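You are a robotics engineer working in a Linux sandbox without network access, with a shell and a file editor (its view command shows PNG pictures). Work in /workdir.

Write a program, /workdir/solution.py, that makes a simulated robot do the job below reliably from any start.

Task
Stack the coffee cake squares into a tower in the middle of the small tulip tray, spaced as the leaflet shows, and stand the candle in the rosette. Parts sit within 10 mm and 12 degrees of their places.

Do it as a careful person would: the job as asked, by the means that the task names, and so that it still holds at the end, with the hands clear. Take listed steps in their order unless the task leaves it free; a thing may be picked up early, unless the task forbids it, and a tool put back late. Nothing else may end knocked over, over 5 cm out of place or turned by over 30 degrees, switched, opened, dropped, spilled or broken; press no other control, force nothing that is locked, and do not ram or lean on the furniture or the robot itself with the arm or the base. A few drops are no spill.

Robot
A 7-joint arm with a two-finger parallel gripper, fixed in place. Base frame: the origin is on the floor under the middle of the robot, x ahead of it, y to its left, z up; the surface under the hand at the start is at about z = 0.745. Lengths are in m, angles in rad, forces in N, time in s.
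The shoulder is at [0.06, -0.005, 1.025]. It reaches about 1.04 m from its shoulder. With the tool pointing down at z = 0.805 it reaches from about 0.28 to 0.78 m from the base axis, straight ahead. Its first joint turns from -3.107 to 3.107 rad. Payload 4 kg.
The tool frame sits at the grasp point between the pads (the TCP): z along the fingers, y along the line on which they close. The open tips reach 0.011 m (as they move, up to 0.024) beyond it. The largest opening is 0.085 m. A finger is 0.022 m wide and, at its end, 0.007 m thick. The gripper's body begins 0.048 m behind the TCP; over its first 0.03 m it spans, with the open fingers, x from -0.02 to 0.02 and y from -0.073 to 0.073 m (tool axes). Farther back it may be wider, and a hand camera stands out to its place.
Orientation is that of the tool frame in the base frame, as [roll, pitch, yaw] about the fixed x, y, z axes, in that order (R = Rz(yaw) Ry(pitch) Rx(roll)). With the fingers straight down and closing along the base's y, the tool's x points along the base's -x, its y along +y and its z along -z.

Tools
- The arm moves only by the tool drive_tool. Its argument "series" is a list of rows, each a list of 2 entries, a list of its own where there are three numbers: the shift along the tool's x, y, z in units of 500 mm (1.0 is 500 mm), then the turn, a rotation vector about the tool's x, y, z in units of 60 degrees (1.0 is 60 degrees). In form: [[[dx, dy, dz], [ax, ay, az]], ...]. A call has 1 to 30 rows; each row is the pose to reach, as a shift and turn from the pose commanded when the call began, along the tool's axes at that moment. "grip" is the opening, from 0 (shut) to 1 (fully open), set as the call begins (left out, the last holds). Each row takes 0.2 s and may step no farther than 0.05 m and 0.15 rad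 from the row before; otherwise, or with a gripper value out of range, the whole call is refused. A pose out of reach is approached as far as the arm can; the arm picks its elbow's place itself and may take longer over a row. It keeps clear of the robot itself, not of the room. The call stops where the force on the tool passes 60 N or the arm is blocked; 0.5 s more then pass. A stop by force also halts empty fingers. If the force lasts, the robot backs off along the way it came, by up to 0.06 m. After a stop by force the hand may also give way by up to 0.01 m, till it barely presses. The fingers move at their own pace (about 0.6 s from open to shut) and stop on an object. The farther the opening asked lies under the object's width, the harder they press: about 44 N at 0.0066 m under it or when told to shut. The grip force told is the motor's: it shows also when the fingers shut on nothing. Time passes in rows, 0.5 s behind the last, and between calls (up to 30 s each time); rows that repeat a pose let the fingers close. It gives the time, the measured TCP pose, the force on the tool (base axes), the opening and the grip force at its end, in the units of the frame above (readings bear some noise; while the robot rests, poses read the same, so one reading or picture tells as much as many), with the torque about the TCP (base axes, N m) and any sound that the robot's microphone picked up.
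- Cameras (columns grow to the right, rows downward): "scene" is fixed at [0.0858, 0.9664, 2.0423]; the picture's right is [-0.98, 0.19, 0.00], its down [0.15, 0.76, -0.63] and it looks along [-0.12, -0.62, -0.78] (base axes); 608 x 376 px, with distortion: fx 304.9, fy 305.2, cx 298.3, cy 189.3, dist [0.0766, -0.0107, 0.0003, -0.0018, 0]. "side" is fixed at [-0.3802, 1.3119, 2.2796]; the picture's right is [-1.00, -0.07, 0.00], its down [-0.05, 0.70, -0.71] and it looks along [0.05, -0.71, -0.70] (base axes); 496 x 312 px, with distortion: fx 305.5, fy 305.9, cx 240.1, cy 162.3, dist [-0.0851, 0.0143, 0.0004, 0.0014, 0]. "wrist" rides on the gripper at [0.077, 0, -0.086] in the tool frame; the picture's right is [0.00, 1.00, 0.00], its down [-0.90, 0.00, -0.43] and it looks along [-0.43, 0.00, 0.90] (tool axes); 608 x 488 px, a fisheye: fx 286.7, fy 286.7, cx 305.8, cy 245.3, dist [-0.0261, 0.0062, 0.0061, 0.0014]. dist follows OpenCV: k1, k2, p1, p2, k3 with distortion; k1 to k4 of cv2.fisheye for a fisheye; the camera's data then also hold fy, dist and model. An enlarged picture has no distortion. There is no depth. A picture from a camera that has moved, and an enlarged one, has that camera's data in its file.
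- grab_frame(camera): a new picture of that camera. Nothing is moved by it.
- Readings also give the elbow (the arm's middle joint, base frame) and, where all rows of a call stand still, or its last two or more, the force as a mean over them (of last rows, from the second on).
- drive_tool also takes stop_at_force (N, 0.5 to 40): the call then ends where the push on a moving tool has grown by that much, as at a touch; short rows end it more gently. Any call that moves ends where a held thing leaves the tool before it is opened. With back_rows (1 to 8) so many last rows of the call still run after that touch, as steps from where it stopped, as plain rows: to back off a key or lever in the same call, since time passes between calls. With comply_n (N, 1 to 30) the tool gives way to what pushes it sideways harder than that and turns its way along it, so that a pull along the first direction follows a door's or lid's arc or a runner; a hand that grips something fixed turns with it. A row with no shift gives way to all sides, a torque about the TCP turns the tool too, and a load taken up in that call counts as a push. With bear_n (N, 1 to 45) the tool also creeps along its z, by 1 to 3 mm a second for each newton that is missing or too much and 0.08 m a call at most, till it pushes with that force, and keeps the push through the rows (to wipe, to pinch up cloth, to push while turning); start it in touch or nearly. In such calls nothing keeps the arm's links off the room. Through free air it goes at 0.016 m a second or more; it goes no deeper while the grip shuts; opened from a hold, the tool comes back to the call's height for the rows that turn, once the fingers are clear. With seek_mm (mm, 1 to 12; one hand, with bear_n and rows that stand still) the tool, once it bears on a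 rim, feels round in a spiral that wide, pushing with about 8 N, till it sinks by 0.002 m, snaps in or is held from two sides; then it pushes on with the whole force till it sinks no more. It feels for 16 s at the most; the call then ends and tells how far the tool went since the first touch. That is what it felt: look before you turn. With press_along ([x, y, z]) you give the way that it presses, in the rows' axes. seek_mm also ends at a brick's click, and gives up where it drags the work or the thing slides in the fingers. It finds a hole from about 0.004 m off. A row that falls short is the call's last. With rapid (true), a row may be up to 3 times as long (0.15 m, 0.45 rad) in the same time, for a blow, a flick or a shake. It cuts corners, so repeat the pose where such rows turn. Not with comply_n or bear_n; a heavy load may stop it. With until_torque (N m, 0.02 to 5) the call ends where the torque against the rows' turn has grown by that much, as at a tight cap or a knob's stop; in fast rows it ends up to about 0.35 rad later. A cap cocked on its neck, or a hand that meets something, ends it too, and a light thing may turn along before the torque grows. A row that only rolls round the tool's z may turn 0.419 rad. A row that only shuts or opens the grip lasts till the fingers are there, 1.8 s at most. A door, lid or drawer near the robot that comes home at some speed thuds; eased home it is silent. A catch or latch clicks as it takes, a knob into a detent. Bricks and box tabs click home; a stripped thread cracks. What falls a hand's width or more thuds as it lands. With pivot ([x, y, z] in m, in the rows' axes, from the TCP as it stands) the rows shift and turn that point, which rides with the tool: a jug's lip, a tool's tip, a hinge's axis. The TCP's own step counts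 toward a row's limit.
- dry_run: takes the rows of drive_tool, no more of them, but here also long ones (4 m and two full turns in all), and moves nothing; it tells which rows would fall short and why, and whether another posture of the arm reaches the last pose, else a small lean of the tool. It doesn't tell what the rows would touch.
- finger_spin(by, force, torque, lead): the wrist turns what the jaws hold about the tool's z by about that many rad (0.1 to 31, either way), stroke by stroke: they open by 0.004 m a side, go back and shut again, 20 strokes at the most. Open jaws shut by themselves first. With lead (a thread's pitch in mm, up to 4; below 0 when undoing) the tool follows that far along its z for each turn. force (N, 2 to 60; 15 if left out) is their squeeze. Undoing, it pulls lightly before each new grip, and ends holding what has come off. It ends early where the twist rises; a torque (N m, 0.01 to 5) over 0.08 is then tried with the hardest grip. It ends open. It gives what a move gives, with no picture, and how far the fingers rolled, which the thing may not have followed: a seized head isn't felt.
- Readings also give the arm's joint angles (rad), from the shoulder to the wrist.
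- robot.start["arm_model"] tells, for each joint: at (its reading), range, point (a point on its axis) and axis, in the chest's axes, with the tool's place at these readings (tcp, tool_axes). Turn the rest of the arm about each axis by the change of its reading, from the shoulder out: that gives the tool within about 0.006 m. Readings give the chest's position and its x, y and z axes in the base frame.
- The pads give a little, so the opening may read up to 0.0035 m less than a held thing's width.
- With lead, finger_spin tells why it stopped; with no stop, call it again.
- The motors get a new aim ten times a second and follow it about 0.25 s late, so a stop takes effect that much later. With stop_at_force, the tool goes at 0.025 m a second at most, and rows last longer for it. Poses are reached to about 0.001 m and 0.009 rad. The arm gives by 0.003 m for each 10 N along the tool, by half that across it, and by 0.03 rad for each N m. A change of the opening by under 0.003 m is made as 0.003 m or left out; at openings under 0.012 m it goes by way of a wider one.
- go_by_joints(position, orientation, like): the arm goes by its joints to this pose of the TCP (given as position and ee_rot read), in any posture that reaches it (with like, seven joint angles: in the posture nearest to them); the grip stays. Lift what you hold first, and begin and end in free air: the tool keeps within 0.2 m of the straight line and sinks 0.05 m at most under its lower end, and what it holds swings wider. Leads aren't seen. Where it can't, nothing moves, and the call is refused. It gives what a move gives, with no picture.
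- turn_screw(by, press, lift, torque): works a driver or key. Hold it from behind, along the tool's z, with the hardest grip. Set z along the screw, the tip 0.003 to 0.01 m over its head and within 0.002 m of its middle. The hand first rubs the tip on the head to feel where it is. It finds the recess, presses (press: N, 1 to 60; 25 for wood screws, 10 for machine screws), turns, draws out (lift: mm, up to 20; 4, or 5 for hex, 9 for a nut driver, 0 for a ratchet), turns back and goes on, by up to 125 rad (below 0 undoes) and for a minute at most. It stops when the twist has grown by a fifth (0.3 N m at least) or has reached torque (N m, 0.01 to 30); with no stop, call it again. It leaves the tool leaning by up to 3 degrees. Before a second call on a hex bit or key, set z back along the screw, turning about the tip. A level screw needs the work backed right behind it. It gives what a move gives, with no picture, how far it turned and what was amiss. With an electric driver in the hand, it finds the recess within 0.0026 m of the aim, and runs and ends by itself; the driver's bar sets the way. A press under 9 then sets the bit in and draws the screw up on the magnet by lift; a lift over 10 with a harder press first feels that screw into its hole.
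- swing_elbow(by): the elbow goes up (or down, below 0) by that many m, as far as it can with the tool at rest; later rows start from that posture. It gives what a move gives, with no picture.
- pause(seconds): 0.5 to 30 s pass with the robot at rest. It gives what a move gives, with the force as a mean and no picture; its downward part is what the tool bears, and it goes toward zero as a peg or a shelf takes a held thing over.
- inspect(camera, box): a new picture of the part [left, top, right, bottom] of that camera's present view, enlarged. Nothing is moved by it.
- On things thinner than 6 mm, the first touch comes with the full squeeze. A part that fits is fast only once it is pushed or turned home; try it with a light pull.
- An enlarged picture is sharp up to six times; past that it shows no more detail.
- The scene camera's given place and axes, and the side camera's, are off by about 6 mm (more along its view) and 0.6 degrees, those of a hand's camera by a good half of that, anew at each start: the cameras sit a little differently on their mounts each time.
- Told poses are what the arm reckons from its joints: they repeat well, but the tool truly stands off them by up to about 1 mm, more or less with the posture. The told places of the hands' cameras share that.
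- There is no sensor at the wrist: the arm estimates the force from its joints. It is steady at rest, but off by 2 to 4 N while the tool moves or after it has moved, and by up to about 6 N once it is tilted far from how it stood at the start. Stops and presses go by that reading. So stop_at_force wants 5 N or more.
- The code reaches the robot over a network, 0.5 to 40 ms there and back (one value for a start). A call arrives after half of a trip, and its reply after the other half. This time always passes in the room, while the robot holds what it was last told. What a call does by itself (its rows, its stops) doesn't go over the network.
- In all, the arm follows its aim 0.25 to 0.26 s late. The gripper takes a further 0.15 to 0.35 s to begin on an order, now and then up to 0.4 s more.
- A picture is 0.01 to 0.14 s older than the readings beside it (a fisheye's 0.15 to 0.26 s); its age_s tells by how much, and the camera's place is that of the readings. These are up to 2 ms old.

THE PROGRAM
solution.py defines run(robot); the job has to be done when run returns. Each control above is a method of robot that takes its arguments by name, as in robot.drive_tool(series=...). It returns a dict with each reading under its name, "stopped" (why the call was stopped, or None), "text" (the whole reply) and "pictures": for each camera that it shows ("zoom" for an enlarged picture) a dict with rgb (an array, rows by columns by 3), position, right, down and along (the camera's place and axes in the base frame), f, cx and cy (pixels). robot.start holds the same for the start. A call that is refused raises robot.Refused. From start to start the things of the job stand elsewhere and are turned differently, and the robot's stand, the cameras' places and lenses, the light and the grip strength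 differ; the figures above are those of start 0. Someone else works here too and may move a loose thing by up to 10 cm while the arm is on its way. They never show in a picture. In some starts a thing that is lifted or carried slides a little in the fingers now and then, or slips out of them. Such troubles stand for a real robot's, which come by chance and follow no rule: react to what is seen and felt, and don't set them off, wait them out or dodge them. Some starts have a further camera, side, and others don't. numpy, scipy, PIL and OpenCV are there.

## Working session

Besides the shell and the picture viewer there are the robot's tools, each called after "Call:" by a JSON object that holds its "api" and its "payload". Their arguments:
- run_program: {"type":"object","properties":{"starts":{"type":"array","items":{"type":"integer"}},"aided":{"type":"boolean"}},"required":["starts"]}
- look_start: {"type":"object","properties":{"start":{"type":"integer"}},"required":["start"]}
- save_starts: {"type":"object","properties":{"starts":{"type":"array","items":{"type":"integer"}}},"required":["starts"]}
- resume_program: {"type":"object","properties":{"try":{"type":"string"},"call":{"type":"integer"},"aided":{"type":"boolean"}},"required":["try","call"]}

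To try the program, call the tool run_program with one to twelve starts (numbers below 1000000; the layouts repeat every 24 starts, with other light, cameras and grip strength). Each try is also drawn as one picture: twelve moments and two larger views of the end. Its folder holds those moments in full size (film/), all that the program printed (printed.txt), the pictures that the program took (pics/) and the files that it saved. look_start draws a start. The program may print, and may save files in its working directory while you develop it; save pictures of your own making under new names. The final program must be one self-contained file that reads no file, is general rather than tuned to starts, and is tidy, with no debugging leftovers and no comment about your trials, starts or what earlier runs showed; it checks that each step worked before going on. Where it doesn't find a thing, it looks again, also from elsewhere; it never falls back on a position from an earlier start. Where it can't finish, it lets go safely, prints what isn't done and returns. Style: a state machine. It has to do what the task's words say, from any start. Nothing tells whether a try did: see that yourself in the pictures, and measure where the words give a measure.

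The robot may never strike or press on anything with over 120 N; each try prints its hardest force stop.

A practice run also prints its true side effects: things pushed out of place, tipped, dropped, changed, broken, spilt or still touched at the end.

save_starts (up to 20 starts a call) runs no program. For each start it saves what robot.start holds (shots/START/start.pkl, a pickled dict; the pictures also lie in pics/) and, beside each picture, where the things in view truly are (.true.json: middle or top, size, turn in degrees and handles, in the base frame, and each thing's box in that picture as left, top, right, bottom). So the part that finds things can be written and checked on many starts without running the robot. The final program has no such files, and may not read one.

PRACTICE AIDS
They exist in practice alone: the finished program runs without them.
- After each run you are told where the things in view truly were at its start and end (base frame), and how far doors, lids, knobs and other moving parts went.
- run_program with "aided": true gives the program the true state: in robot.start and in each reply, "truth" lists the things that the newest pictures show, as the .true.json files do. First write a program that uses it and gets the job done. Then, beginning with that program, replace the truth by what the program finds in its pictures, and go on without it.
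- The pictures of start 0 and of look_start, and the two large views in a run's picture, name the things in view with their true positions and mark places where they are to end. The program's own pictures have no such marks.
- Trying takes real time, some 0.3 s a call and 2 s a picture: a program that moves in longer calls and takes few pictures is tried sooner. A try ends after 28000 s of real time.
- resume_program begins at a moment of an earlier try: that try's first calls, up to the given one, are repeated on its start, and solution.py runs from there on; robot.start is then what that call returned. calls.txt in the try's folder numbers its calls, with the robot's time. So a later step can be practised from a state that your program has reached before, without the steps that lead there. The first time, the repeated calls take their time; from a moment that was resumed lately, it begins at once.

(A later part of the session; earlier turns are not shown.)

View /workdir/v/a.png

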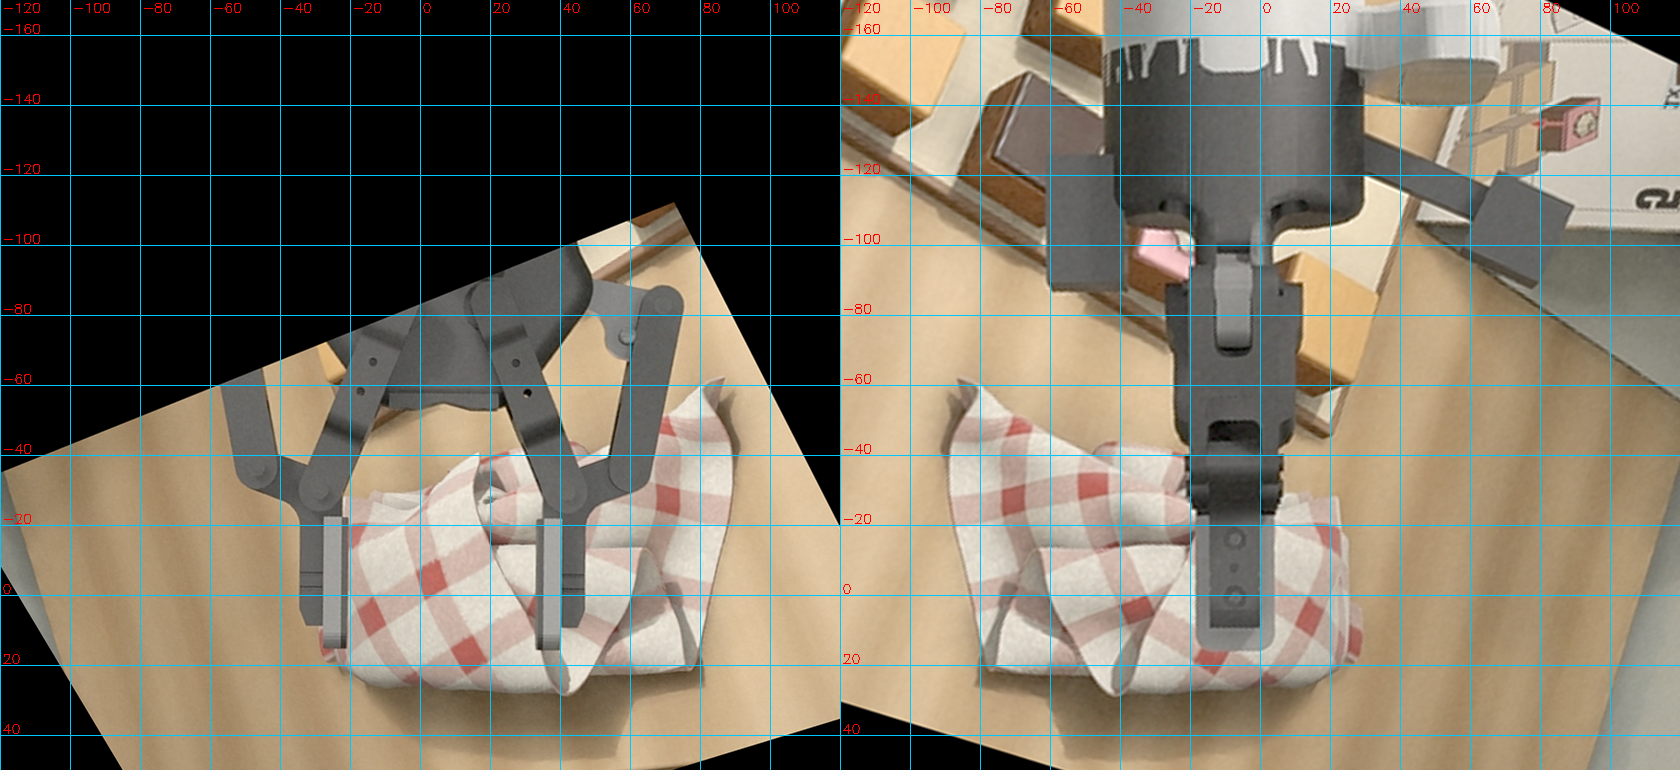

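Call:
{"api": "run_program", "payload": {"starts": [0,4,7,10,12,14,15,9,16,22], "aided": true}}

```text
start 0: the program ran to its end; ended at 36 s after 20 calls; force stops 0; side effects: none; picture: runs/014_start0/film.png
truly, at the start (base frame, m): small tulip tray middle [0.587, -0.058, 0.761], turned -89.0 degrees; chocolate-topped cake square middle [0.655, -0.284, 0.773], turned -88.0 degrees; white-iced cake square middle [0.495, -0.366, 0.773], turned -94.0 degrees; white-iced cake square middle [0.655, 0.164, 0.773], turned -91.0 degrees; white-iced cake square middle [0.495, -0.284, 0.773], turned -83.0 degrees; chocolate-topped cake square middle [0.575, -0.366, 0.773], turned -84.0 degrees; chocolate-topped cake square middle [0.735, -0.284, 0.773], turned -85.0 degrees; white-iced cake square middle [0.495, 0.164, 0.773], turned -92.0 degrees; chocolate-topped cake square middle [0.575, 0.246, 0.773], turned -90.0 degrees; chocolate-topped cake square middle [0.655, -0.366, 0.773], turned -88.0 degrees; coffee-iced cake square middle [0.575, 0.164, 0.773], turned -96.0 degrees; coffee-iced cake square middle [0.495, 0.246, 0.773], turned -89.0 degrees; coffee-iced cake square middle [0.735, 0.246, 0.773], turned -93.0 degrees; coffee-iced cake square middle [0.575, -0.284, 0.773], turned -85.0 degrees; rosette cake square middle [0.655, 0.246, 0.78], turned -96.0 degrees; birthday candle middle [0.735, -0.366, 0.798], turned -90.0 degrees
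truly, at the end (base frame, m): small tulip tray middle [0.587, -0.058, 0.761], turned -89.0 degrees; chocolate-topped cake square middle [0.655, -0.284, 0.773], turned -88.0 degrees; white-iced cake square middle [0.495, -0.366, 0.773], turned -94.0 degrees; white-iced cake square middle [0.655, 0.164, 0.773], turned -91.0 degrees; white-iced cake square middle [0.495, -0.284, 0.773], turned -83.0 degrees; chocolate-topped cake square middle [0.575, -0.366, 0.773], turned -84.0 degrees; chocolate-topped cake square middle [0.735, -0.284, 0.773], turned -85.0 degrees; white-iced cake square middle [0.495, 0.164, 0.773], turned -92.0 degrees; chocolate-topped cake square middle [0.575, 0.246, 0.773], turned -90.0 degrees; chocolate-topped cake square middle [0.655, -0.366, 0.773], turned -88.0 degrees; coffee-iced cake square middle [0.575, 0.164, 0.773], turned -96.0 degrees; coffee-iced cake square middle [0.495, 0.246, 0.773], turned -89.0 degrees; coffee-iced cake square middle [0.735, 0.246, 0.773], turned -93.0 degrees; coffee-iced cake square middle [0.575, -0.284, 0.773], turned -85.0 degrees; rosette cake square middle [0.655, 0.246, 0.78], turned -96.0 degrees; birthday candle middle [0.735, -0.366, 0.798], turned -90.0 degrees

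start 4: the program ran to its end; ended at 39 s after 20 calls; force stops 0; side effects: none; picture: runs/014_start4/film.png
truly, at the start (base frame, m): small tulip tray middle [0.578, -0.061, 0.761], turned -88.0 degrees; chocolate-topped cake square middle [0.655, -0.284, 0.773], turned -88.0 degrees; white-iced cake square middle [0.495, -0.366, 0.773], turned -94.0 degrees; white-iced cake square middle [0.655, 0.164, 0.773], turned -91.0 degrees; white-iced cake square middle [0.495, -0.284, 0.773], turned -83.0 degrees; chocolate-topped cake square middle [0.575, -0.366, 0.773], turned -84.0 degrees; chocolate-topped cake square middle [0.735, -0.284, 0.773], turned -85.0 degrees; white-iced cake square middle [0.495, 0.164, 0.773], turned -91.0 degrees; chocolate-topped cake square middle [0.575, 0.246, 0.773], turned -90.0 degrees; chocolate-topped cake square middle [0.655, -0.366, 0.773], turned -88.0 degrees; coffee-iced cake square middle [0.575, 0.164, 0.773], turned -96.0 degrees; coffee-iced cake square middle [0.495, 0.246, 0.773], turned -89.0 degrees; coffee-iced cake square middle [0.735, 0.246, 0.773], turned -93.0 degrees; coffee-iced cake square middle [0.575, -0.284, 0.773], turned -85.0 degrees; rosette cake square middle [0.648, 0.268, 0.78], turned 157.0 degrees; candle board middle [0.615, -0.325, 0.759], turned -90.0 degrees
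truly, at the end (base frame, m): small tulip tray middle [0.578, -0.061, 0.761], turned -88.0 degrees; chocolate-topped cake square middle [0.655, -0.284, 0.773], turned -88.0 degrees; white-iced cake square middle [0.495, -0.366, 0.773], turned -94.0 degrees; white-iced cake square middle [0.655, 0.164, 0.773], turned -91.0 degrees; white-iced cake square middle [0.495, -0.284, 0.773], turned -83.0 degrees; chocolate-topped cake square middle [0.575, -0.366, 0.773], turned -84.0 degrees; chocolate-topped cake square middle [0.735, -0.284, 0.773], turned -85.0 degrees; white-iced cake square middle [0.495, 0.164, 0.773], turned -91.0 degrees; chocolate-topped cake square middle [0.575, 0.246, 0.773], turned -90.0 degrees; chocolate-topped cake square middle [0.655, -0.366, 0.773], turned -88.0 degrees; coffee-iced cake square middle [0.575, 0.164, 0.773], turned -96.0 degrees; coffee-iced cake square middle [0.495, 0.246, 0.773], turned -89.0 degrees; coffee-iced cake square middle [0.735, 0.246, 0.773], turned -93.0 degrees; coffee-iced cake square middle [0.575, -0.284, 0.773], turned -85.0 degrees; rosette cake square middle [0.648, 0.268, 0.78], turned 157.0 degrees; birthday candle middle [0.735, -0.366, 0.798], turned -90.0 degrees

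start 7: the program ran to its end; ended at 34 s after 20 calls; force stops 0; side effects: none; picture: runs/014_start7/film.png
truly, at the start (base frame, m): small tulip tray middle [0.58, 0.04, 0.761], turned -90.0 degrees; chocolate-topped cake square middle [0.655, -0.184, 0.773], turned -88.0 degrees; white-iced cake square middle [0.532, -0.355, 0.763], turned 63.0 degrees; white-iced cake square middle [0.648, 0.267, 0.773], turned -93.0 degrees; white-iced cake square middle [0.495, -0.184, 0.773], turned -83.0 degrees; chocolate-topped cake square middle [0.575, -0.266, 0.773], turned -84.0 degrees; chocolate-topped cake square middle [0.735, -0.184, 0.773], turned -85.0 degrees; white-iced cake square middle [0.502, 0.268, 0.773], turned 88.0 degrees; chocolate-topped cake square middle [0.578, 0.357, 0.773], turned -86.0 degrees; chocolate-topped cake square middle [0.655, -0.266, 0.773], turned -88.0 degrees; coffee-iced cake square middle [0.568, 0.27, 0.773], turned -98.0 degrees; coffee-iced cake square middle [0.491, 0.355, 0.773], turned -91.0 degrees; coffee-iced cake square middle [0.731, 0.346, 0.773], turned -95.0 degrees; coffee-iced cake square middle [0.575, -0.184, 0.773], turned -85.0 degrees; rosette cake square middle [0.651, 0.349, 0.78], turned -98.0 degrees; birthday candle middle [0.735, -0.266, 0.798], turned -90.0 degrees
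truly, at the end (base frame, m): small tulip tray middle [0.58, 0.04, 0.761], turned -90.0 degrees; chocolate-topped cake square middle [0.655, -0.184, 0.773], turned -88.0 degrees; white-iced cake square middle [0.532, -0.355, 0.763], turned 63.0 degrees; white-iced cake square middle [0.648, 0.267, 0.773], turned -93.0 degrees; white-iced cake square middle [0.495, -0.184, 0.773], turned -83.0 degrees; chocolate-topped cake square middle [0.575, -0.266, 0.773], turned -84.0 degrees; chocolate-topped cake square middle [0.735, -0.184, 0.773], turned -85.0 degrees; white-iced cake square middle [0.502, 0.268, 0.773], turned 88.0 degrees; chocolate-topped cake square middle [0.578, 0.357, 0.773], turned -86.0 degrees; chocolate-topped cake square middle [0.655, -0.266, 0.773], turned -88.0 degrees; coffee-iced cake square middle [0.568, 0.27, 0.773], turned -98.0 degrees; coffee-iced cake square middle [0.491, 0.355, 0.773], turned -91.0 degrees; coffee-iced cake square middle [0.731, 0.346, 0.773], turned -95.0 degrees; coffee-iced cake square middle [0.575, -0.184, 0.773], turned -85.0 degrees; rosette cake square middle [0.651, 0.349, 0.78], turned -98.0 degrees; birthday candle middle [0.735, -0.266, 0.798], turned -90.0 degrees

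start 10: the program ran to its end; ended at 37 s after 20 calls; force stops 0; side effects: none; picture: runs/014_start10/film.png
truly, at the start (base frame, m): small tulip tray middle [0.543, -0.048, 0.761], turned -18.0 degrees; chocolate-topped cake square middle [0.651, -0.298, 0.773], turned -90.0 degrees; white-iced cake square middle [0.488, -0.375, 0.773], turned -96.0 degrees; white-iced cake square middle [0.655, 0.164, 0.773], turned -91.0 degrees; white-iced cake square middle [0.491, -0.293, 0.773], turned -85.0 degrees; chocolate-topped cake square middle [0.568, -0.378, 0.773], turned -86.0 degrees; chocolate-topped cake square middle [0.73, -0.301, 0.773], turned -87.0 degrees; white-iced cake square middle [0.495, 0.164, 0.773], turned -91.0 degrees; chocolate-topped cake square middle [0.575, 0.246, 0.773], turned -90.0 degrees; chocolate-topped cake square middle [0.648, -0.38, 0.773], turned -90.0 degrees; coffee-iced cake square middle [0.575, 0.164, 0.773], turned -96.0 degrees; coffee-iced cake square middle [0.495, 0.246, 0.773], turned -89.0 degrees; coffee-iced cake square middle [0.735, 0.246, 0.773], turned -93.0 degrees; coffee-iced cake square middle [0.571, -0.296, 0.773], turned -87.0 degrees; rosette cake square middle [0.655, 0.246, 0.78], turned -96.0 degrees; birthday candle middle [0.728, -0.383, 0.798], turned -92.0 degrees
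truly, at the end (base frame, m): small tulip tray middle [0.543, -0.048, 0.761], turned -18.0 degrees; chocolate-topped cake square middle [0.651, -0.298, 0.773], turned -90.0 degrees; white-iced cake square middle [0.488, -0.375, 0.773], turned -96.0 degrees; white-iced cake square middle [0.655, 0.164, 0.773], turned -91.0 degrees; white-iced cake square middle [0.491, -0.293, 0.773], turned -85.0 degrees; chocolate-topped cake square middle [0.568, -0.378, 0.773], turned -86.0 degrees; chocolate-topped cake square middle [0.73, -0.301, 0.773], turned -87.0 degrees; white-iced cake square middle [0.495, 0.164, 0.773], turned -91.0 degrees; chocolate-topped cake square middle [0.575, 0.246, 0.773], turned -90.0 degrees; chocolate-topped cake square middle [0.648, -0.38, 0.773], turned -90.0 degrees; coffee-iced cake square middle [0.575, 0.164, 0.773], turned -96.0 degrees; coffee-iced cake square middle [0.495, 0.246, 0.773], turned -89.0 degrees; coffee-iced cake square middle [0.735, 0.246, 0.773], turned -93.0 degrees; coffee-iced cake square middle [0.571, -0.296, 0.773], turned -87.0 degrees; rosette cake square middle [0.655, 0.246, 0.78], turned -96.0 degrees; birthday candle middle [0.728, -0.383, 0.798], turned -92.0 degrees

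start 12: the program ran to its end; ended at 38 s after 20 calls; force stops 0; side effects: none; picture: runs/014_start12/film.png
truly, at the start (base frame, m): small tulip tray middle [0.595, -0.063, 0.761], turned -89.0 degrees; chocolate-topped cake square middle [0.646, -0.286, 0.773], turned -88.0 degrees; white-iced cake square middle [0.489, -0.4, 0.773], turned 162.0 degrees; white-iced cake square middle [0.655, 0.164, 0.773], turned -91.0 degrees; white-iced cake square middle [0.486, -0.287, 0.773], turned -83.0 degrees; chocolate-topped cake square middle [0.566, -0.368, 0.773], turned -84.0 degrees; chocolate-topped cake square middle [0.726, -0.285, 0.773], turned -85.0 degrees; white-iced cake square middle [0.495, 0.164, 0.773], turned -91.0 degrees; chocolate-topped cake square middle [0.571, 0.256, 0.773], turned -73.0 degrees; chocolate-topped cake square middle [0.646, -0.368, 0.773], turned -87.0 degrees; coffee-iced cake square middle [0.593, 0.153, 0.773], turned -90.0 degrees; coffee-iced cake square middle [0.495, 0.246, 0.773], turned -89.0 degrees; coffee-iced cake square middle [0.735, 0.246, 0.773], turned -93.0 degrees; coffee-iced cake square middle [0.566, -0.286, 0.773], turned -84.0 degrees; rosette cake square middle [0.655, 0.246, 0.78], turned -96.0 degrees; birthday candle middle [0.726, -0.367, 0.798], turned -90.0 degrees
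truly, at the end (base frame, m): small tulip tray middle [0.595, -0.063, 0.761], turned -89.0 degrees; chocolate-topped cake square middle [0.646, -0.286, 0.773], turned -88.0 degrees; white-iced cake square middle [0.489, -0.4, 0.773], turned 162.0 degrees; white-iced cake square middle [0.655, 0.164, 0.773], turned -91.0 degrees; white-iced cake square middle [0.486, -0.287, 0.773], turned -83.0 degrees; chocolate-topped cake square middle [0.566, -0.368, 0.773], turned -84.0 degrees; chocolate-topped cake square middle [0.726, -0.285, 0.773], turned -85.0 degrees; white-iced cake square middle [0.495, 0.164, 0.773], turned -91.0 degrees; chocolate-topped cake square middle [0.571, 0.256, 0.773], turned -73.0 degrees; chocolate-topped cake square middle [0.646, -0.368, 0.773], turned -87.0 degrees; coffee-iced cake square middle [0.593, 0.153, 0.773], turned -90.0 degrees; coffee-iced cake square middle [0.495, 0.246, 0.773], turned -89.0 degrees; coffee-iced cake square middle [0.735, 0.246, 0.773], turned -93.0 degrees; coffee-iced cake square middle [0.566, -0.286, 0.773], turned -84.0 degrees; rosette cake square middle [0.655, 0.246, 0.78], turned -96.0 degrees; birthday candle middle [0.726, -0.367, 0.798], turned -90.0 degrees

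start 14: the program ran to its end; ended at 36 s after 20 calls; force stops 0; side effects: none; picture: runs/014_start14/film.png
truly, at the start (base frame, m): small tulip tray middle [0.58, -0.06, 0.761], turned -90.0 degrees; chocolate-topped cake square middle [0.659, -0.275, 0.773], turned -58.0 degrees; white-iced cake square middle [0.535, -0.454, 0.763], turned -171.0 degrees; white-iced cake square middle [0.655, 0.164, 0.773], turned -91.0 degrees; white-iced cake square middle [0.495, -0.284, 0.773], turned -83.0 degrees; chocolate-topped cake square middle [0.575, -0.366, 0.773], turned -84.0 degrees; chocolate-topped cake square middle [0.735, -0.284, 0.773], turned -85.0 degrees; white-iced cake square middle [0.495, 0.164, 0.773], turned -91.0 degrees; chocolate-topped cake square middle [0.575, 0.246, 0.773], turned -90.0 degrees; chocolate-topped cake square middle [0.655, -0.366, 0.773], turned -88.0 degrees; coffee-iced cake square middle [0.575, 0.164, 0.773], turned -96.0 degrees; coffee-iced cake square middle [0.495, 0.246, 0.773], turned -89.0 degrees; coffee-iced cake square middle [0.735, 0.246, 0.773], turned -93.0 degrees; coffee-iced cake square middle [0.575, -0.284, 0.773], turned -85.0 degrees; rosette cake square middle [0.655, 0.246, 0.78], turned -96.0 degrees; birthday candle middle [0.735, -0.366, 0.798], turned -90.0 degrees
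truly, at the end (base frame, m): small tulip tray middle [0.58, -0.06, 0.761], turned -90.0 degrees; chocolate-topped cake square middle [0.659, -0.275, 0.773], turned -58.0 degrees; white-iced cake square middle [0.535, -0.454, 0.763], turned -171.0 degrees; white-iced cake square middle [0.655, 0.164, 0.773], turned -91.0 degrees; white-iced cake square middle [0.495, -0.284, 0.773], turned -83.0 degrees; chocolate-topped cake square middle [0.575, -0.366, 0.773], turned -84.0 degrees; chocolate-topped cake square middle [0.735, -0.284, 0.773], turned -85.0 degrees; white-iced cake square middle [0.495, 0.164, 0.773], turned -91.0 degrees; chocolate-topped cake square middle [0.575, 0.246, 0.773], turned -90.0 degrees; chocolate-topped cake square middle [0.655, -0.366, 0.773], turned -88.0 degrees; coffee-iced cake square middle [0.575, 0.164, 0.773], turned -96.0 degrees; coffee-iced cake square middle [0.495, 0.246, 0.773], turned -89.0 degrees; coffee-iced cake square middle [0.735, 0.246, 0.773], turned -93.0 degrees; coffee-iced cake square middle [0.575, -0.284, 0.773], turned -85.0 degrees; rosette cake square middle [0.655, 0.246, 0.78], turned -96.0 degrees; birthday candle middle [0.735, -0.366, 0.798], turned -90.0 degrees

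start 15: the program ran to its end; ended at 36 s after 20 calls; force stops 0; side effects: none; picture: runs/014_start15/film.png
truly, at the start (base frame, m): small tulip tray middle [0.541, -0.084, 0.761], turned 6.0 degrees; chocolate-topped cake square middle [0.655, -0.284, 0.773], turned -88.0 degrees; white-iced cake square middle [0.495, -0.366, 0.773], turned -94.0 degrees; white-iced cake square middle [0.648, 0.165, 0.773], turned -93.0 degrees; white-iced cake square middle [0.495, -0.284, 0.773], turned -83.0 degrees; chocolate-topped cake square middle [0.561, -0.367, 0.773], turned -178.0 degrees; chocolate-topped cake square middle [0.735, -0.284, 0.773], turned -85.0 degrees; white-iced cake square middle [0.489, 0.17, 0.773], turned -93.0 degrees; chocolate-topped cake square middle [0.571, 0.249, 0.773], turned -92.0 degrees; chocolate-topped cake square middle [0.655, -0.366, 0.773], turned -88.0 degrees; coffee-iced cake square middle [0.568, 0.167, 0.773], turned -98.0 degrees; coffee-iced cake square middle [0.491, 0.252, 0.773], turned -91.0 degrees; coffee-iced cake square middle [0.731, 0.244, 0.773], turned -95.0 degrees; coffee-iced cake square middle [0.575, -0.284, 0.773], turned -85.0 degrees; rosette cake square middle [0.651, 0.247, 0.78], turned -98.0 degrees; birthday candle middle [0.735, -0.366, 0.798], turned -90.0 degrees
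truly, at the end (base frame, m): small tulip tray middle [0.541, -0.084, 0.761], turned 6.0 degrees; chocolate-topped cake square middle [0.655, -0.284, 0.773], turned -88.0 degrees; white-iced cake square middle [0.495, -0.366, 0.773], turned -94.0 degrees; white-iced cake square middle [0.648, 0.165, 0.773], turned -93.0 degrees; white-iced cake square middle [0.495, -0.284, 0.773], turned -83.0 degrees; chocolate-topped cake square middle [0.561, -0.367, 0.773], turned -178.0 degrees; chocolate-topped cake square middle [0.735, -0.284, 0.773], turned -85.0 degrees; white-iced cake square middle [0.489, 0.17, 0.773], turned -93.0 degrees; chocolate-topped cake square middle [0.571, 0.249, 0.773], turned -92.0 degrees; chocolate-topped cake square middle [0.655, -0.366, 0.773], turned -88.0 degrees; coffee-iced cake square middle [0.568, 0.167, 0.773], turned -98.0 degrees; coffee-iced cake square middle [0.491, 0.252, 0.773], turned -91.0 degrees; coffee-iced cake square middle [0.731, 0.244, 0.773], turned -95.0 degrees; coffee-iced cake square middle [0.575, -0.284, 0.773], turned -85.0 degrees; rosette cake square middle [0.651, 0.247, 0.78], turned -98.0 degrees; birthday candle middle [0.735, -0.366, 0.798], turned -90.0 degrees

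start 9: the program ran to its end; ended at 32 s after 20 calls; force stops 0; side effects: none; picture: runs/014_start9/film.png
truly, at the start (base frame, m): small tulip tray middle [0.596, 0.143, 0.761], turned -92.0 degrees; chocolate-topped cake square middle [0.655, -0.084, 0.773], turned -88.0 degrees; white-iced cake square middle [0.495, -0.194, 0.773], turned 33.0 degrees; white-iced cake square middle [0.655, 0.364, 0.773], turned -91.0 degrees; white-iced cake square middle [0.495, -0.084, 0.773], turned -83.0 degrees; chocolate-topped cake square middle [0.575, -0.166, 0.773], turned -84.0 degrees; chocolate-topped cake square middle [0.735, -0.084, 0.773], turned -85.0 degrees; white-iced cake square middle [0.495, 0.364, 0.773], turned -91.0 degrees; chocolate-topped cake square middle [0.575, 0.446, 0.773], turned -90.0 degrees; chocolate-topped cake square middle [0.655, -0.166, 0.773], turned -88.0 degrees; coffee-iced cake square middle [0.575, 0.364, 0.773], turned -96.0 degrees; coffee-iced cake square middle [0.495, 0.446, 0.773], turned -89.0 degrees; coffee-iced cake square middle [0.735, 0.446, 0.773], turned -93.0 degrees; coffee-iced cake square middle [0.575, -0.084, 0.773], turned -85.0 degrees; rosette cake square middle [0.655, 0.446, 0.78], turned -96.0 degrees; birthday candle middle [0.735, -0.166, 0.798], turned -90.0 degrees
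truly, at the end (base frame, m): small tulip tray middle [0.596, 0.143, 0.761], turned -92.0 degrees; chocolate-topped cake square middle [0.655, -0.084, 0.773], turned -88.0 degrees; white-iced cake square middle [0.495, -0.194, 0.773], turned 33.0 degrees; white-iced cake square middle [0.655, 0.364, 0.773], turned -91.0 degrees; white-iced cake square middle [0.495, -0.084, 0.773], turned -83.0 degrees; chocolate-topped cake square middle [0.575, -0.166, 0.773], turned -84.0 degrees; chocolate-topped cake square middle [0.735, -0.084, 0.773], turned -85.0 degrees; white-iced cake square middle [0.495, 0.364, 0.773], turned -91.0 degrees; chocolate-topped cake square middle [0.575, 0.446, 0.773], turned -90.0 degrees; chocolate-topped cake square middle [0.655, -0.166, 0.773], turned -88.0 degrees; coffee-iced cake square middle [0.575, 0.364, 0.773], turned -96.0 degrees; coffee-iced cake square middle [0.495, 0.446, 0.773], turned -89.0 degrees; coffee-iced cake square middle [0.735, 0.446, 0.773], turned -93.0 degrees; coffee-iced cake square middle [0.575, -0.084, 0.773], turned -85.0 degrees; rosette cake square middle [0.655, 0.446, 0.78], turned -96.0 degrees; birthday candle middle [0.735, -0.166, 0.798], turned -90.0 degrees

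start 16: the program ran to its end; ended at 36 s after 20 calls; force stops 0; side effects: none; picture: runs/014_start16/film.png
truly, at the start (base frame, m): small tulip tray middle [0.58, -0.06, 0.761], turned -90.0 degrees; chocolate-topped cake square middle [0.655, -0.284, 0.773], turned -88.0 degrees; white-iced cake square middle [0.513, -0.444, 0.763], turned -21.0 degrees; white-iced cake square middle [0.655, 0.164, 0.773], turned -91.0 degrees; white-iced cake square middle [0.495, -0.284, 0.773], turned -83.0 degrees; chocolate-topped cake square middle [0.575, -0.366, 0.773], turned -84.0 degrees; chocolate-topped cake square middle [0.735, -0.284, 0.773], turned -85.0 degrees; white-iced cake square middle [0.495, 0.164, 0.773], turned -91.0 degrees; chocolate-topped cake square middle [0.575, 0.246, 0.773], turned -90.0 degrees; chocolate-topped cake square middle [0.655, -0.366, 0.773], turned -88.0 degrees; coffee-iced cake square middle [0.566, 0.16, 0.773], turned 51.0 degrees; coffee-iced cake square middle [0.495, 0.246, 0.773], turned -89.0 degrees; coffee-iced cake square middle [0.735, 0.246, 0.773], turned -93.0 degrees; coffee-iced cake square middle [0.575, -0.284, 0.773], turned -85.0 degrees; rosette cake square middle [0.641, 0.265, 0.78], turned 101.0 degrees; birthday candle middle [0.735, -0.366, 0.798], turned -90.0 degrees
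truly, at the end (base frame, m): small tulip tray middle [0.58, -0.06, 0.761], turned -90.0 degrees; chocolate-topped cake square middle [0.655, -0.284, 0.773], turned -88.0 degrees; white-iced cake square middle [0.513, -0.444, 0.763], turned -21.0 degrees; white-iced cake square middle [0.655, 0.164, 0.773], turned -91.0 degrees; white-iced cake square middle [0.495, -0.284, 0.773], turned -83.0 degrees; chocolate-topped cake square middle [0.575, -0.366, 0.773], turned -84.0 degrees; chocolate-topped cake square middle [0.735, -0.284, 0.773], turned -85.0 degrees; white-iced cake square middle [0.495, 0.164, 0.773], turned -91.0 degrees; chocolate-topped cake square middle [0.575, 0.246, 0.773], turned -90.0 degrees; chocolate-topped cake square middle [0.655, -0.366, 0.773], turned -88.0 degrees; coffee-iced cake square middle [0.566, 0.16, 0.773], turned 51.0 degrees; coffee-iced cake square middle [0.495, 0.246, 0.773], turned -89.0 degrees; coffee-iced cake square middle [0.735, 0.246, 0.773], turned -93.0 degrees; coffee-iced cake square middle [0.575, -0.284, 0.773], turned -85.0 degrees; rosette cake square middle [0.641, 0.265, 0.78], turned 101.0 degrees; birthday candle middle [0.735, -0.366, 0.798], turned -90.0 degrees

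start 22: the program ran to its end; ended at 38 s after 20 calls; force stops 0; side effects: none; picture: runs/014_start22/film.png
truly, at the start (base frame, m): small tulip tray middle [0.59, -0.059, 0.761], turned -87.0 degrees; chocolate-topped cake square middle [0.655, -0.284, 0.773], turned -88.0 degrees; white-iced cake square middle [0.495, -0.366, 0.773], turned -94.0 degrees; white-iced cake square middle [0.655, 0.164, 0.773], turned -91.0 degrees; white-iced cake square middle [0.495, -0.284, 0.773], turned -83.0 degrees; chocolate-topped cake square middle [0.575, -0.366, 0.773], turned -84.0 degrees; chocolate-topped cake square middle [0.735, -0.284, 0.773], turned -85.0 degrees; white-iced cake square middle [0.485, 0.166, 0.773], turned 84.0 degrees; chocolate-topped cake square middle [0.575, 0.246, 0.773], turned -90.0 degrees; chocolate-topped cake square middle [0.655, -0.366, 0.773], turned -88.0 degrees; coffee-iced cake square middle [0.575, 0.164, 0.773], turned -96.0 degrees; coffee-iced cake square middle [0.495, 0.246, 0.773], turned -89.0 degrees; coffee-iced cake square middle [0.735, 0.246, 0.773], turned -93.0 degrees; coffee-iced cake square middle [0.575, -0.284, 0.773], turned -85.0 degrees; rosette cake square middle [0.655, 0.246, 0.78], turned -96.0 degrees; birthday candle middle [0.735, -0.366, 0.798], turned -90.0 degrees
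truly, at the end (base frame, m): small tulip tray middle [0.59, -0.059, 0.761], turned -87.0 degrees; chocolate-topped cake square middle [0.655, -0.284, 0.773], turned -88.0 degrees; white-iced cake square middle [0.495, -0.366, 0.773], turned -94.0 degrees; white-iced cake square middle [0.655, 0.164, 0.773], turned -91.0 degrees; white-iced cake square middle [0.495, -0.284, 0.773], turned -83.0 degrees; chocolate-topped cake square middle [0.575, -0.366, 0.773], turned -84.0 degrees; chocolate-topped cake square middle [0.735, -0.284, 0.773], turned -85.0 degrees; white-iced cake square middle [0.485, 0.166, 0.773], turned 84.0 degrees; chocolate-topped cake square middle [0.575, 0.246, 0.773], turned -90.0 degrees; chocolate-topped cake square middle [0.655, -0.366, 0.773], turned -88.0 degrees; coffee-iced cake square middle [0.575, 0.164, 0.773], turned -96.0 degrees; coffee-iced cake square middle [0.495, 0.246, 0.773], turned -89.0 degrees; coffee-iced cake square middle [0.735, 0.246, 0.773], turned -93.0 degrees; coffee-iced cake square middle [0.575, -0.284, 0.773], turned -85.0 degrees; rosette cake square middle [0.655, 0.246, 0.78], turned -96.0 degrees; birthday candle middle [0.735, -0.366, 0.798], turned -90.0 degrees
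```

```bash
cd /workdir; ls; ls runs; cat alib.py; cat exp.py; cat aided.py
```

```text
aided.py
alib.py
exp.py
lib.py
odd.py
pics
runs
sheet.py
shots
solution.py
start0
tools_dump.py
v
002_start1
004_start0
005_start0
006_start0
007_start0
008_start0
009_start0
010_start0
011_start10
011_start12
011_start14
011_start15
011_start4
011_start7
012_start0
013_start12
013_start15
014_start0
014_start10
014_start12
014_start14
014_start15
014_start16
014_start22
014_start4
014_start7
014_start9
import numpy as np, cv2, pickle
from scipy.spatial.transform import Rotation as Rot
def rot(yaw, lean): return Rot.from_euler('xyz',[np.pi,-lean,yaw])
def wrap(a,p=2*np.pi): return (a+p/2)%p-p/2
class Arm:
    def __init__(s, robot):
        s.r = robot; s.take(robot.start); s.n=0; s.log=[]
    def take(s,r):
        s.last=r
        s.p = np.array(r['position'], float); s.R = Rot.from_euler('xyz', r['ee_rot'])
        s.yaw=r['ee_rot'][2]; s.lean=-r['ee_rot'][1]
        extra=[l for l in r['text'].split('\n') if not l.startswith(('time','position','ee_rot','wrist_f','moment','width','finger_f','joint','elbow','chest','mean f','stops so','stopped in'))]
        if extra or r['stopped']: print('   !!',r['time'],(r['stopped'] or '')[:40],extra,r['width'],r['finger_force'])
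    def path(s, pts, step=0.035, **kw):
        poses=[]; a=np.r_[s.p,s.yaw,s.lean]
        for b in pts:
            b=np.array(b,float)
            n=max(1,int(np.ceil(max(np.linalg.norm((b-a)[:3])/step,np.linalg.norm((b-a)[3:])/0.13))))
            poses+=[a+(b-a)*k/n for k in range(1,n+1)]; a=b
        while poses:
            part,poses=poses[:30],poses[30:]
            rows=[[list(s.R.inv().apply(q[:3]-s.p)/0.5),list((s.R.inv()*rot(q[3],q[4])).as_rotvec()/(np.pi/3))] for q in part]
            s.take(s.r.drive_tool(series=rows,**kw))
            if s.last['stopped']:
                p=s.p.copy(); s.take(s.r.pause(seconds=0.5)); p1=s.p.copy(); s.take(s.r.pause(seconds=0.5)); print('   settle',np.round((p1-p)*1e3,1),np.round((s.p-p)*1e3,1)); return False
        return True
    def grip(s,w):
        s.take(s.r.drive_tool(series=[[[0,0,0],[0,0,0]]],grip=min(1,w/0.085))); return s.last
    def look(s,tag):
        r=s.r.grab_frame(camera='wrist'); pic=r['pictures']['wrist']
        s.log.append(dict(tag=tag,pic={k:v for k,v in pic.items() if k!='rgb'},truth=r['truth'],last={k:v for k,v in s.last.items() if k not in('pictures','truth')}))
        pickle.dump(s.log,open('log.pkl','wb'))
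        return r['truth']
def reach(p,yaw,lean):
    w=np.array(p)-0.3095*rot(yaw,lean).apply([0,0,1]); return np.linalg.norm(w-[0.06,0,1.025])
def sq_dist(P,t):
    c,s=np.cos(np.radians(t['yaw'])),np.sin(np.radians(t['yaw'])); d=P-np.array(t['centre'][:2])
    q=np.abs(np.c_[d@[c,s],d@[-s,c]])-t['size'][0]/2
    return np.linalg.norm(np.maximum(q,0),axis=1).min()
def clearance(c,yaw,others,half=0.03):
    u=np.array([np.cos(yaw),np.sin(yaw)]); v=np.array([-u[1],u[0]])
    P=np.array([c[:2]+a*u+b*v for a in(-0.013,0,0.013) for b in(-half-0.012,-half,half,half+0.012)])
    return min([sq_dist(P,t) for t in others]+[0.015])
def short(t): return t['name'][:5],t['centre'],t['yaw'],t['tilt']
DEPTH=0.020
import builtins
_f=open('out.txt','w')
def print(*a): builtins.print(*a,file=_f,flush=True)
def run(robot):
    a=Arm(robot)
    a.take(robot.go_by_joints(position=[0.55,0,1.08],orientation=[np.pi,-0.3,0],like=[0,0.4,0,1.4,0,1.1,0]))
    T=a.look('over')
    c=np.array([t for t in T if 'tray' in t['name']][0]['centre'])
    def station(cam,yaw,lean,tag):
        p=np.array(cam)-rot(yaw,lean).apply([0.077,0,-0.086]); q=[*p,yaw,lean]
        a.path([q,q],step=0.045); a.look(tag)
    station([c[0],c[1]+0.02,1.03],np.pi/2,0.1,'cal')
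    station([c[0]+0.05,c[1],1.0],0,-0.1,'cal')
    station([c[0],c[1]-0.02,1.03],-np.pi/2,0.1,'cal')
    station([c[0]-0.14,c[1],1.07],0,0.65,'cal')
    for dy,xs in((-0.33,(0.42,0.74)),(0.0,(0.74,)),(0.33,(0.74,0.42))):
        for x in xs:
            station([x,c[1]+dy,1.06],0,0.6 if x<0.5 else 0.1,'survey')
import numpy as np, cv2, pickle
from scipy.spatial.transform import Rotation as Rot
def rot(yaw, lean): return Rot.from_euler('xyz',[np.pi,-lean,yaw])
def wrap(a,p=2*np.pi): return (a+p/2)%p-p/2
class Arm:
    def __init__(s, robot):
        s.r = robot; s.take(robot.start); s.n=0; s.log=[]
    def take(s,r):
        s.last=r
        s.p = np.array(r['position'], float); s.R = Rot.from_euler('xyz', r['ee_rot'])
        s.yaw=r['ee_rot'][2]; s.lean=-r['ee_rot'][1]
        extra=[l for l in r['text'].split('\n') if not l.startswith(('time','position','ee_rot','wrist_f','moment','width','finger_f','joint','elbow','chest','mean f'))]
        if extra or r['stopped']: print('   !!',r['time'],r['stopped'],extra,r['width'],r['finger_force'])
    def path(s, pts, step=0.035, **kw):
        poses=[]; a=np.r_[s.p,s.yaw,s.lean]
        for b in pts:
            b=np.array(b,float)
            n=max(1,int(np.ceil(max(np.linalg.norm((b-a)[:3])/step,np.linalg.norm((b-a)[3:])/0.13))))
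            poses+=[a+(b-a)*k/n for k in range(1,n+1)]; a=b
        while poses:
            part,poses=poses[:30],poses[30:]
            rows=[[list(s.R.inv().apply(q[:3]-s.p)/0.5),list((s.R.inv()*rot(q[3],q[4])).as_rotvec()/(np.pi/3))] for q in part]
            s.take(s.r.drive_tool(series=rows,**kw))
            if s.last['stopped']: return False
        return True
    def grip(s,w):
        s.take(s.r.drive_tool(series=[[[0,0,0],[0,0,0]]],grip=min(1,w/0.085))); return s.last
    def look(s,tag):
        r=s.r.grab_frame(camera='wrist'); pic=r['pictures']['wrist']
        s.log.append(dict(tag=tag,pic={k:v for k,v in pic.items() if k!='rgb'},truth=r['truth'],last={k:v for k,v in s.last.items() if k not in('pictures','truth')}))
        pickle.dump(s.log,open('log.pkl','wb'))
        return r['truth']
def reach(p,yaw,lean):
    w=np.array(p)-0.3095*rot(yaw,lean).apply([0,0,1]); return np.linalg.norm(w-[0.06,0,1.025])
def sq_dist(P,t):
    c,s=np.cos(np.radians(t['yaw'])),np.sin(np.radians(t['yaw'])); d=P-np.array(t['centre'][:2])
    q=np.abs(np.c_[d@[c,s],d@[-s,c]])-t['size'][0]/2
    return np.linalg.norm(np.maximum(q,0),axis=1).min()
def clearance(c,yaw,others,half=0.03):
    u=np.array([np.cos(yaw),np.sin(yaw)]); v=np.array([-u[1],u[0]])
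    P=np.array([c[:2]+a*u+b*v for a in(-0.013,0,0.013) for b in(-half-0.012,-half,half,half+0.012)])
    return min([sq_dist(P,t) for t in others]+[0.015])
def short(t): return t['name'][:5],t['centre'],t['yaw'],t['tilt']
DEPTH=0.020
import builtins
_f=open('out.txt','w')
def print(*a): builtins.print(*a,file=_f,flush=True)
def run(robot):
    a=Arm(robot)
    a.take(robot.go_by_joints(position=[0.58,0,1.06],orientation=[np.pi,-0.3,0],like=[0,0.4,0,1.4,0,1.1,0]))
    print('start',[short(t) for t in robot.start['truth']])
    T=a.look('survey')
    for y in (0.3,-0.3):
        a.path([[0.55,y,1.02,0,0.3]]); a.look('survey')
    a.path([[0.58,0,1.06,0,0.3]])
    slots=[('choco',0,0,0)]+[('choco',i,j,0) for i in(1,-1) for j in(1,-1)]+[('white',i,j,0) for i,j in((1,0),(-1,0),(0,1),(0,-1))]+[('coffe',i/2,j/2,1) for i in(1,-1) for j in(1,-1)]+[('roset',0,0,2)]
    def world():
        return robot.grab_frame(camera='scene')['truth']
    T=world(); prev=robot.start['truth']
    def changes(T,tag):
        nonlocal prev
        for t in T:
            if not any(o['name']==t['name'] and np.allclose(o['centre'],t['centre'],atol=0.0011) for o in prev) and any(o['name']==t['name'] for o in prev): print('     moved',tag,short(t))
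        prev=T
    changes(T,'survey')
    for kind,i,j,level in slots:
      for attempt in range(3):
        tray=[t for t in T if 'tray' in t['name']][0]
        ty=wrap(np.radians(tray['yaw']),np.pi/2); tc=np.array(tray['centre'][:2]); M=np.array([[np.cos(ty),-np.sin(ty)],[np.sin(ty),np.cos(ty)]])
        things=[t for t in T if 'square' in t['name'] or 'birthday' in t['name']]
        best=None
        for t in things:
            if not t['name'].startswith(kind) or np.abs(M.T@(t['centre'][:2]-tc)).max()<0.1: continue
            c=np.array(t['centre']); az=np.arctan2(c[1],c[0]-0.06)
            for k in(-1,0,1):
                yaw=wrap(np.radians(t['yaw']),np.pi/2)+k*np.pi/2
                for lean in(0,.1,-.1,.2,-.2,.3,-.3,.4,-.4,.5,-.5):
                    if reach([c[0],c[1],0.87],yaw,lean)<0.715:
                        sc=clearance(c,yaw,[o for o in things if o is not t])-abs(lean)*0.01-abs(yaw)*0.001
                        if best is None or sc>best[0]: best=sc,t,yaw,lean
                        break
        if best is None: print('none');break
        sc,t,yaw,lean=best
        print(kind,i,j,'pick',short(t),round(yaw,2),lean,round(sc,4))
        def tcp(c,top,yaw,lean): return np.array([c[0],c[1],top-DEPTH+0.006])-rot(yaw,lean).apply([0,0,0.0165])
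        top=t['foot_top_z'][0]+0.036
        g=tcp(t['centre'],top,yaw,lean)
        hi=max(0.885,a.p[2] if a.p[2]<0.95 else 0)
        a.path([[*a.p[:2],max(hi,a.p[2]),a.yaw,a.lean],[*g[:2],hi,yaw,lean],[*g[:2],g[2]+0.06,yaw,lean]],grip=0.06/0.085)
        V=a.look('hover')
        if not any(o['name']==t['name'] and np.allclose(o['centre'],t['centre'],atol=0.0021) for o in V):
            T=world(); changes(T,'hover'); continue
        a.path([[*g,yaw,lean]],step=0.02)
        a.look('at')
        r=a.grip(0.044); print('   grip',r['time'],r['width'],r['finger_force'])
        hi=0.885+0.02*(level==2)
        a.path([[*g[:2],g[2]+0.01,yaw,lean],[*g[:2],hi,yaw,lean]],step=0.025)
        def held(V,tag):
            o=min([o for o in V if o['name']==t['name']],key=lambda o:np.linalg.norm(o['centre']-a.p))
            print('  ',tag,a.last['time'],a.last['width'],a.last['finger_force'],np.round(a.R.inv().apply(o['centre']-a.p)*1e3,1),o['tilt'],round(np.degrees(wrap(np.radians(o['yaw'])-a.yaw,np.pi/2))))
            return o
        o=held(a.look('lifted'),'lifted')
        if np.linalg.norm(o['centre']-a.p)>0.04: T=world(); changes(T,'lost'); continue
        c=tc+M@[i*0.064,j*0.064]
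        py=ty
        if kind=='white' and i: py=ty+(np.pi/2 if ty<0.3 else -np.pi/2)
        p=tcp(c,0.749+0.036*(level+1)+0.001,py,lean)
        ok=a.path([[*p[:2],max(hi,p[2]+0.045),py,lean]]) or (a.last['finger_force']>0.6 and a.path([[*p[:2],max(hi,p[2]+0.045),py,lean]]))
        V=a.look('above'); o=held(V,'above')
        if np.linalg.norm(o['centre']-a.p)>0.04: T=world(); changes(T,'lost'); continue
        a.path([[*p[:2],p[2]+0.01,py,lean],[*p,py,lean]],step=0.015)
        held(a.look('down'),'down')
        r=a.grip(0.052)
        a.path([[*p[:2],p[2]+0.07,py,lean]],step=0.02)
        a.look('placed')
        print('   want',np.round(c,4),round(np.degrees(ty)),r['width'])
        T=world(); changes(T,'placed')
        break
    V=T
    a.path([[*a.p[:2],0.98,a.yaw,a.lean],[0.65,tc[1]-0.3,0.98,0,0.3]],grip=0.4)
    V=a.look('candle'); cd=np.array([t for t in V if 'birthday' in t['name']][0]['centre'])
    yaw=np.arctan2(cd[1],cd[0]); lean=0.35
    g=np.array([cd[0],cd[1],0.812])-rot(yaw,lean).apply([0,0,0.012])
    a.path([[*g[:2],0.89,yaw,lean]]); a.look('chover')
    a.path([[*g,yaw,lean]],step=0.02); a.look('cat')
    r=a.grip(0.008); print('grip',r['width'],r['finger_force'],r['wrist_force'])
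    a.path([[*g[:2],g[2]+0.005,yaw,lean]],step=0.002); print(a.last['wrist_force'])
    a.path([[*g[:2],g[2]+0.03,yaw,lean]],step=0.01); print(a.last['wrist_force'])
    a.path([[*g[:2],0.97,yaw,lean]]); V=a.look('clifted')
    robot.inspect(camera='wrist',box=[230,200,380,400])
    ro=np.array([t for t in T if 'rosette' in t['name']][0]['centre'])
    p=g+[ro[0]-cd[0],ro[1]-cd[1],ro[2]+0.025-0.773]
    a.path([[*p[:2],0.97,yaw,lean],[*p[:2],p[2]+0.02,yaw,lean]]); V=a.look('cabove'); print([short(t) for t in V if t['name'][:4] in('birt','rose')])
    robot.inspect(camera='wrist',box=[230,180,380,380])
    for dz in (0.012,0.006,0.002,0):
        a.path([[*p[:2],p[2]+dz,yaw,lean]],step=0.004); print(dz,a.last['wrist_force'],a.p-p)
    a.look('cdown')
    a.grip(0.03); a.path([[*p[:2],p[2]+0.07,yaw,lean]],step=0.02); a.look('end')
    robot.inspect(camera='wrist',box=[230,150,380,350])
    changes(world(),'end')
```

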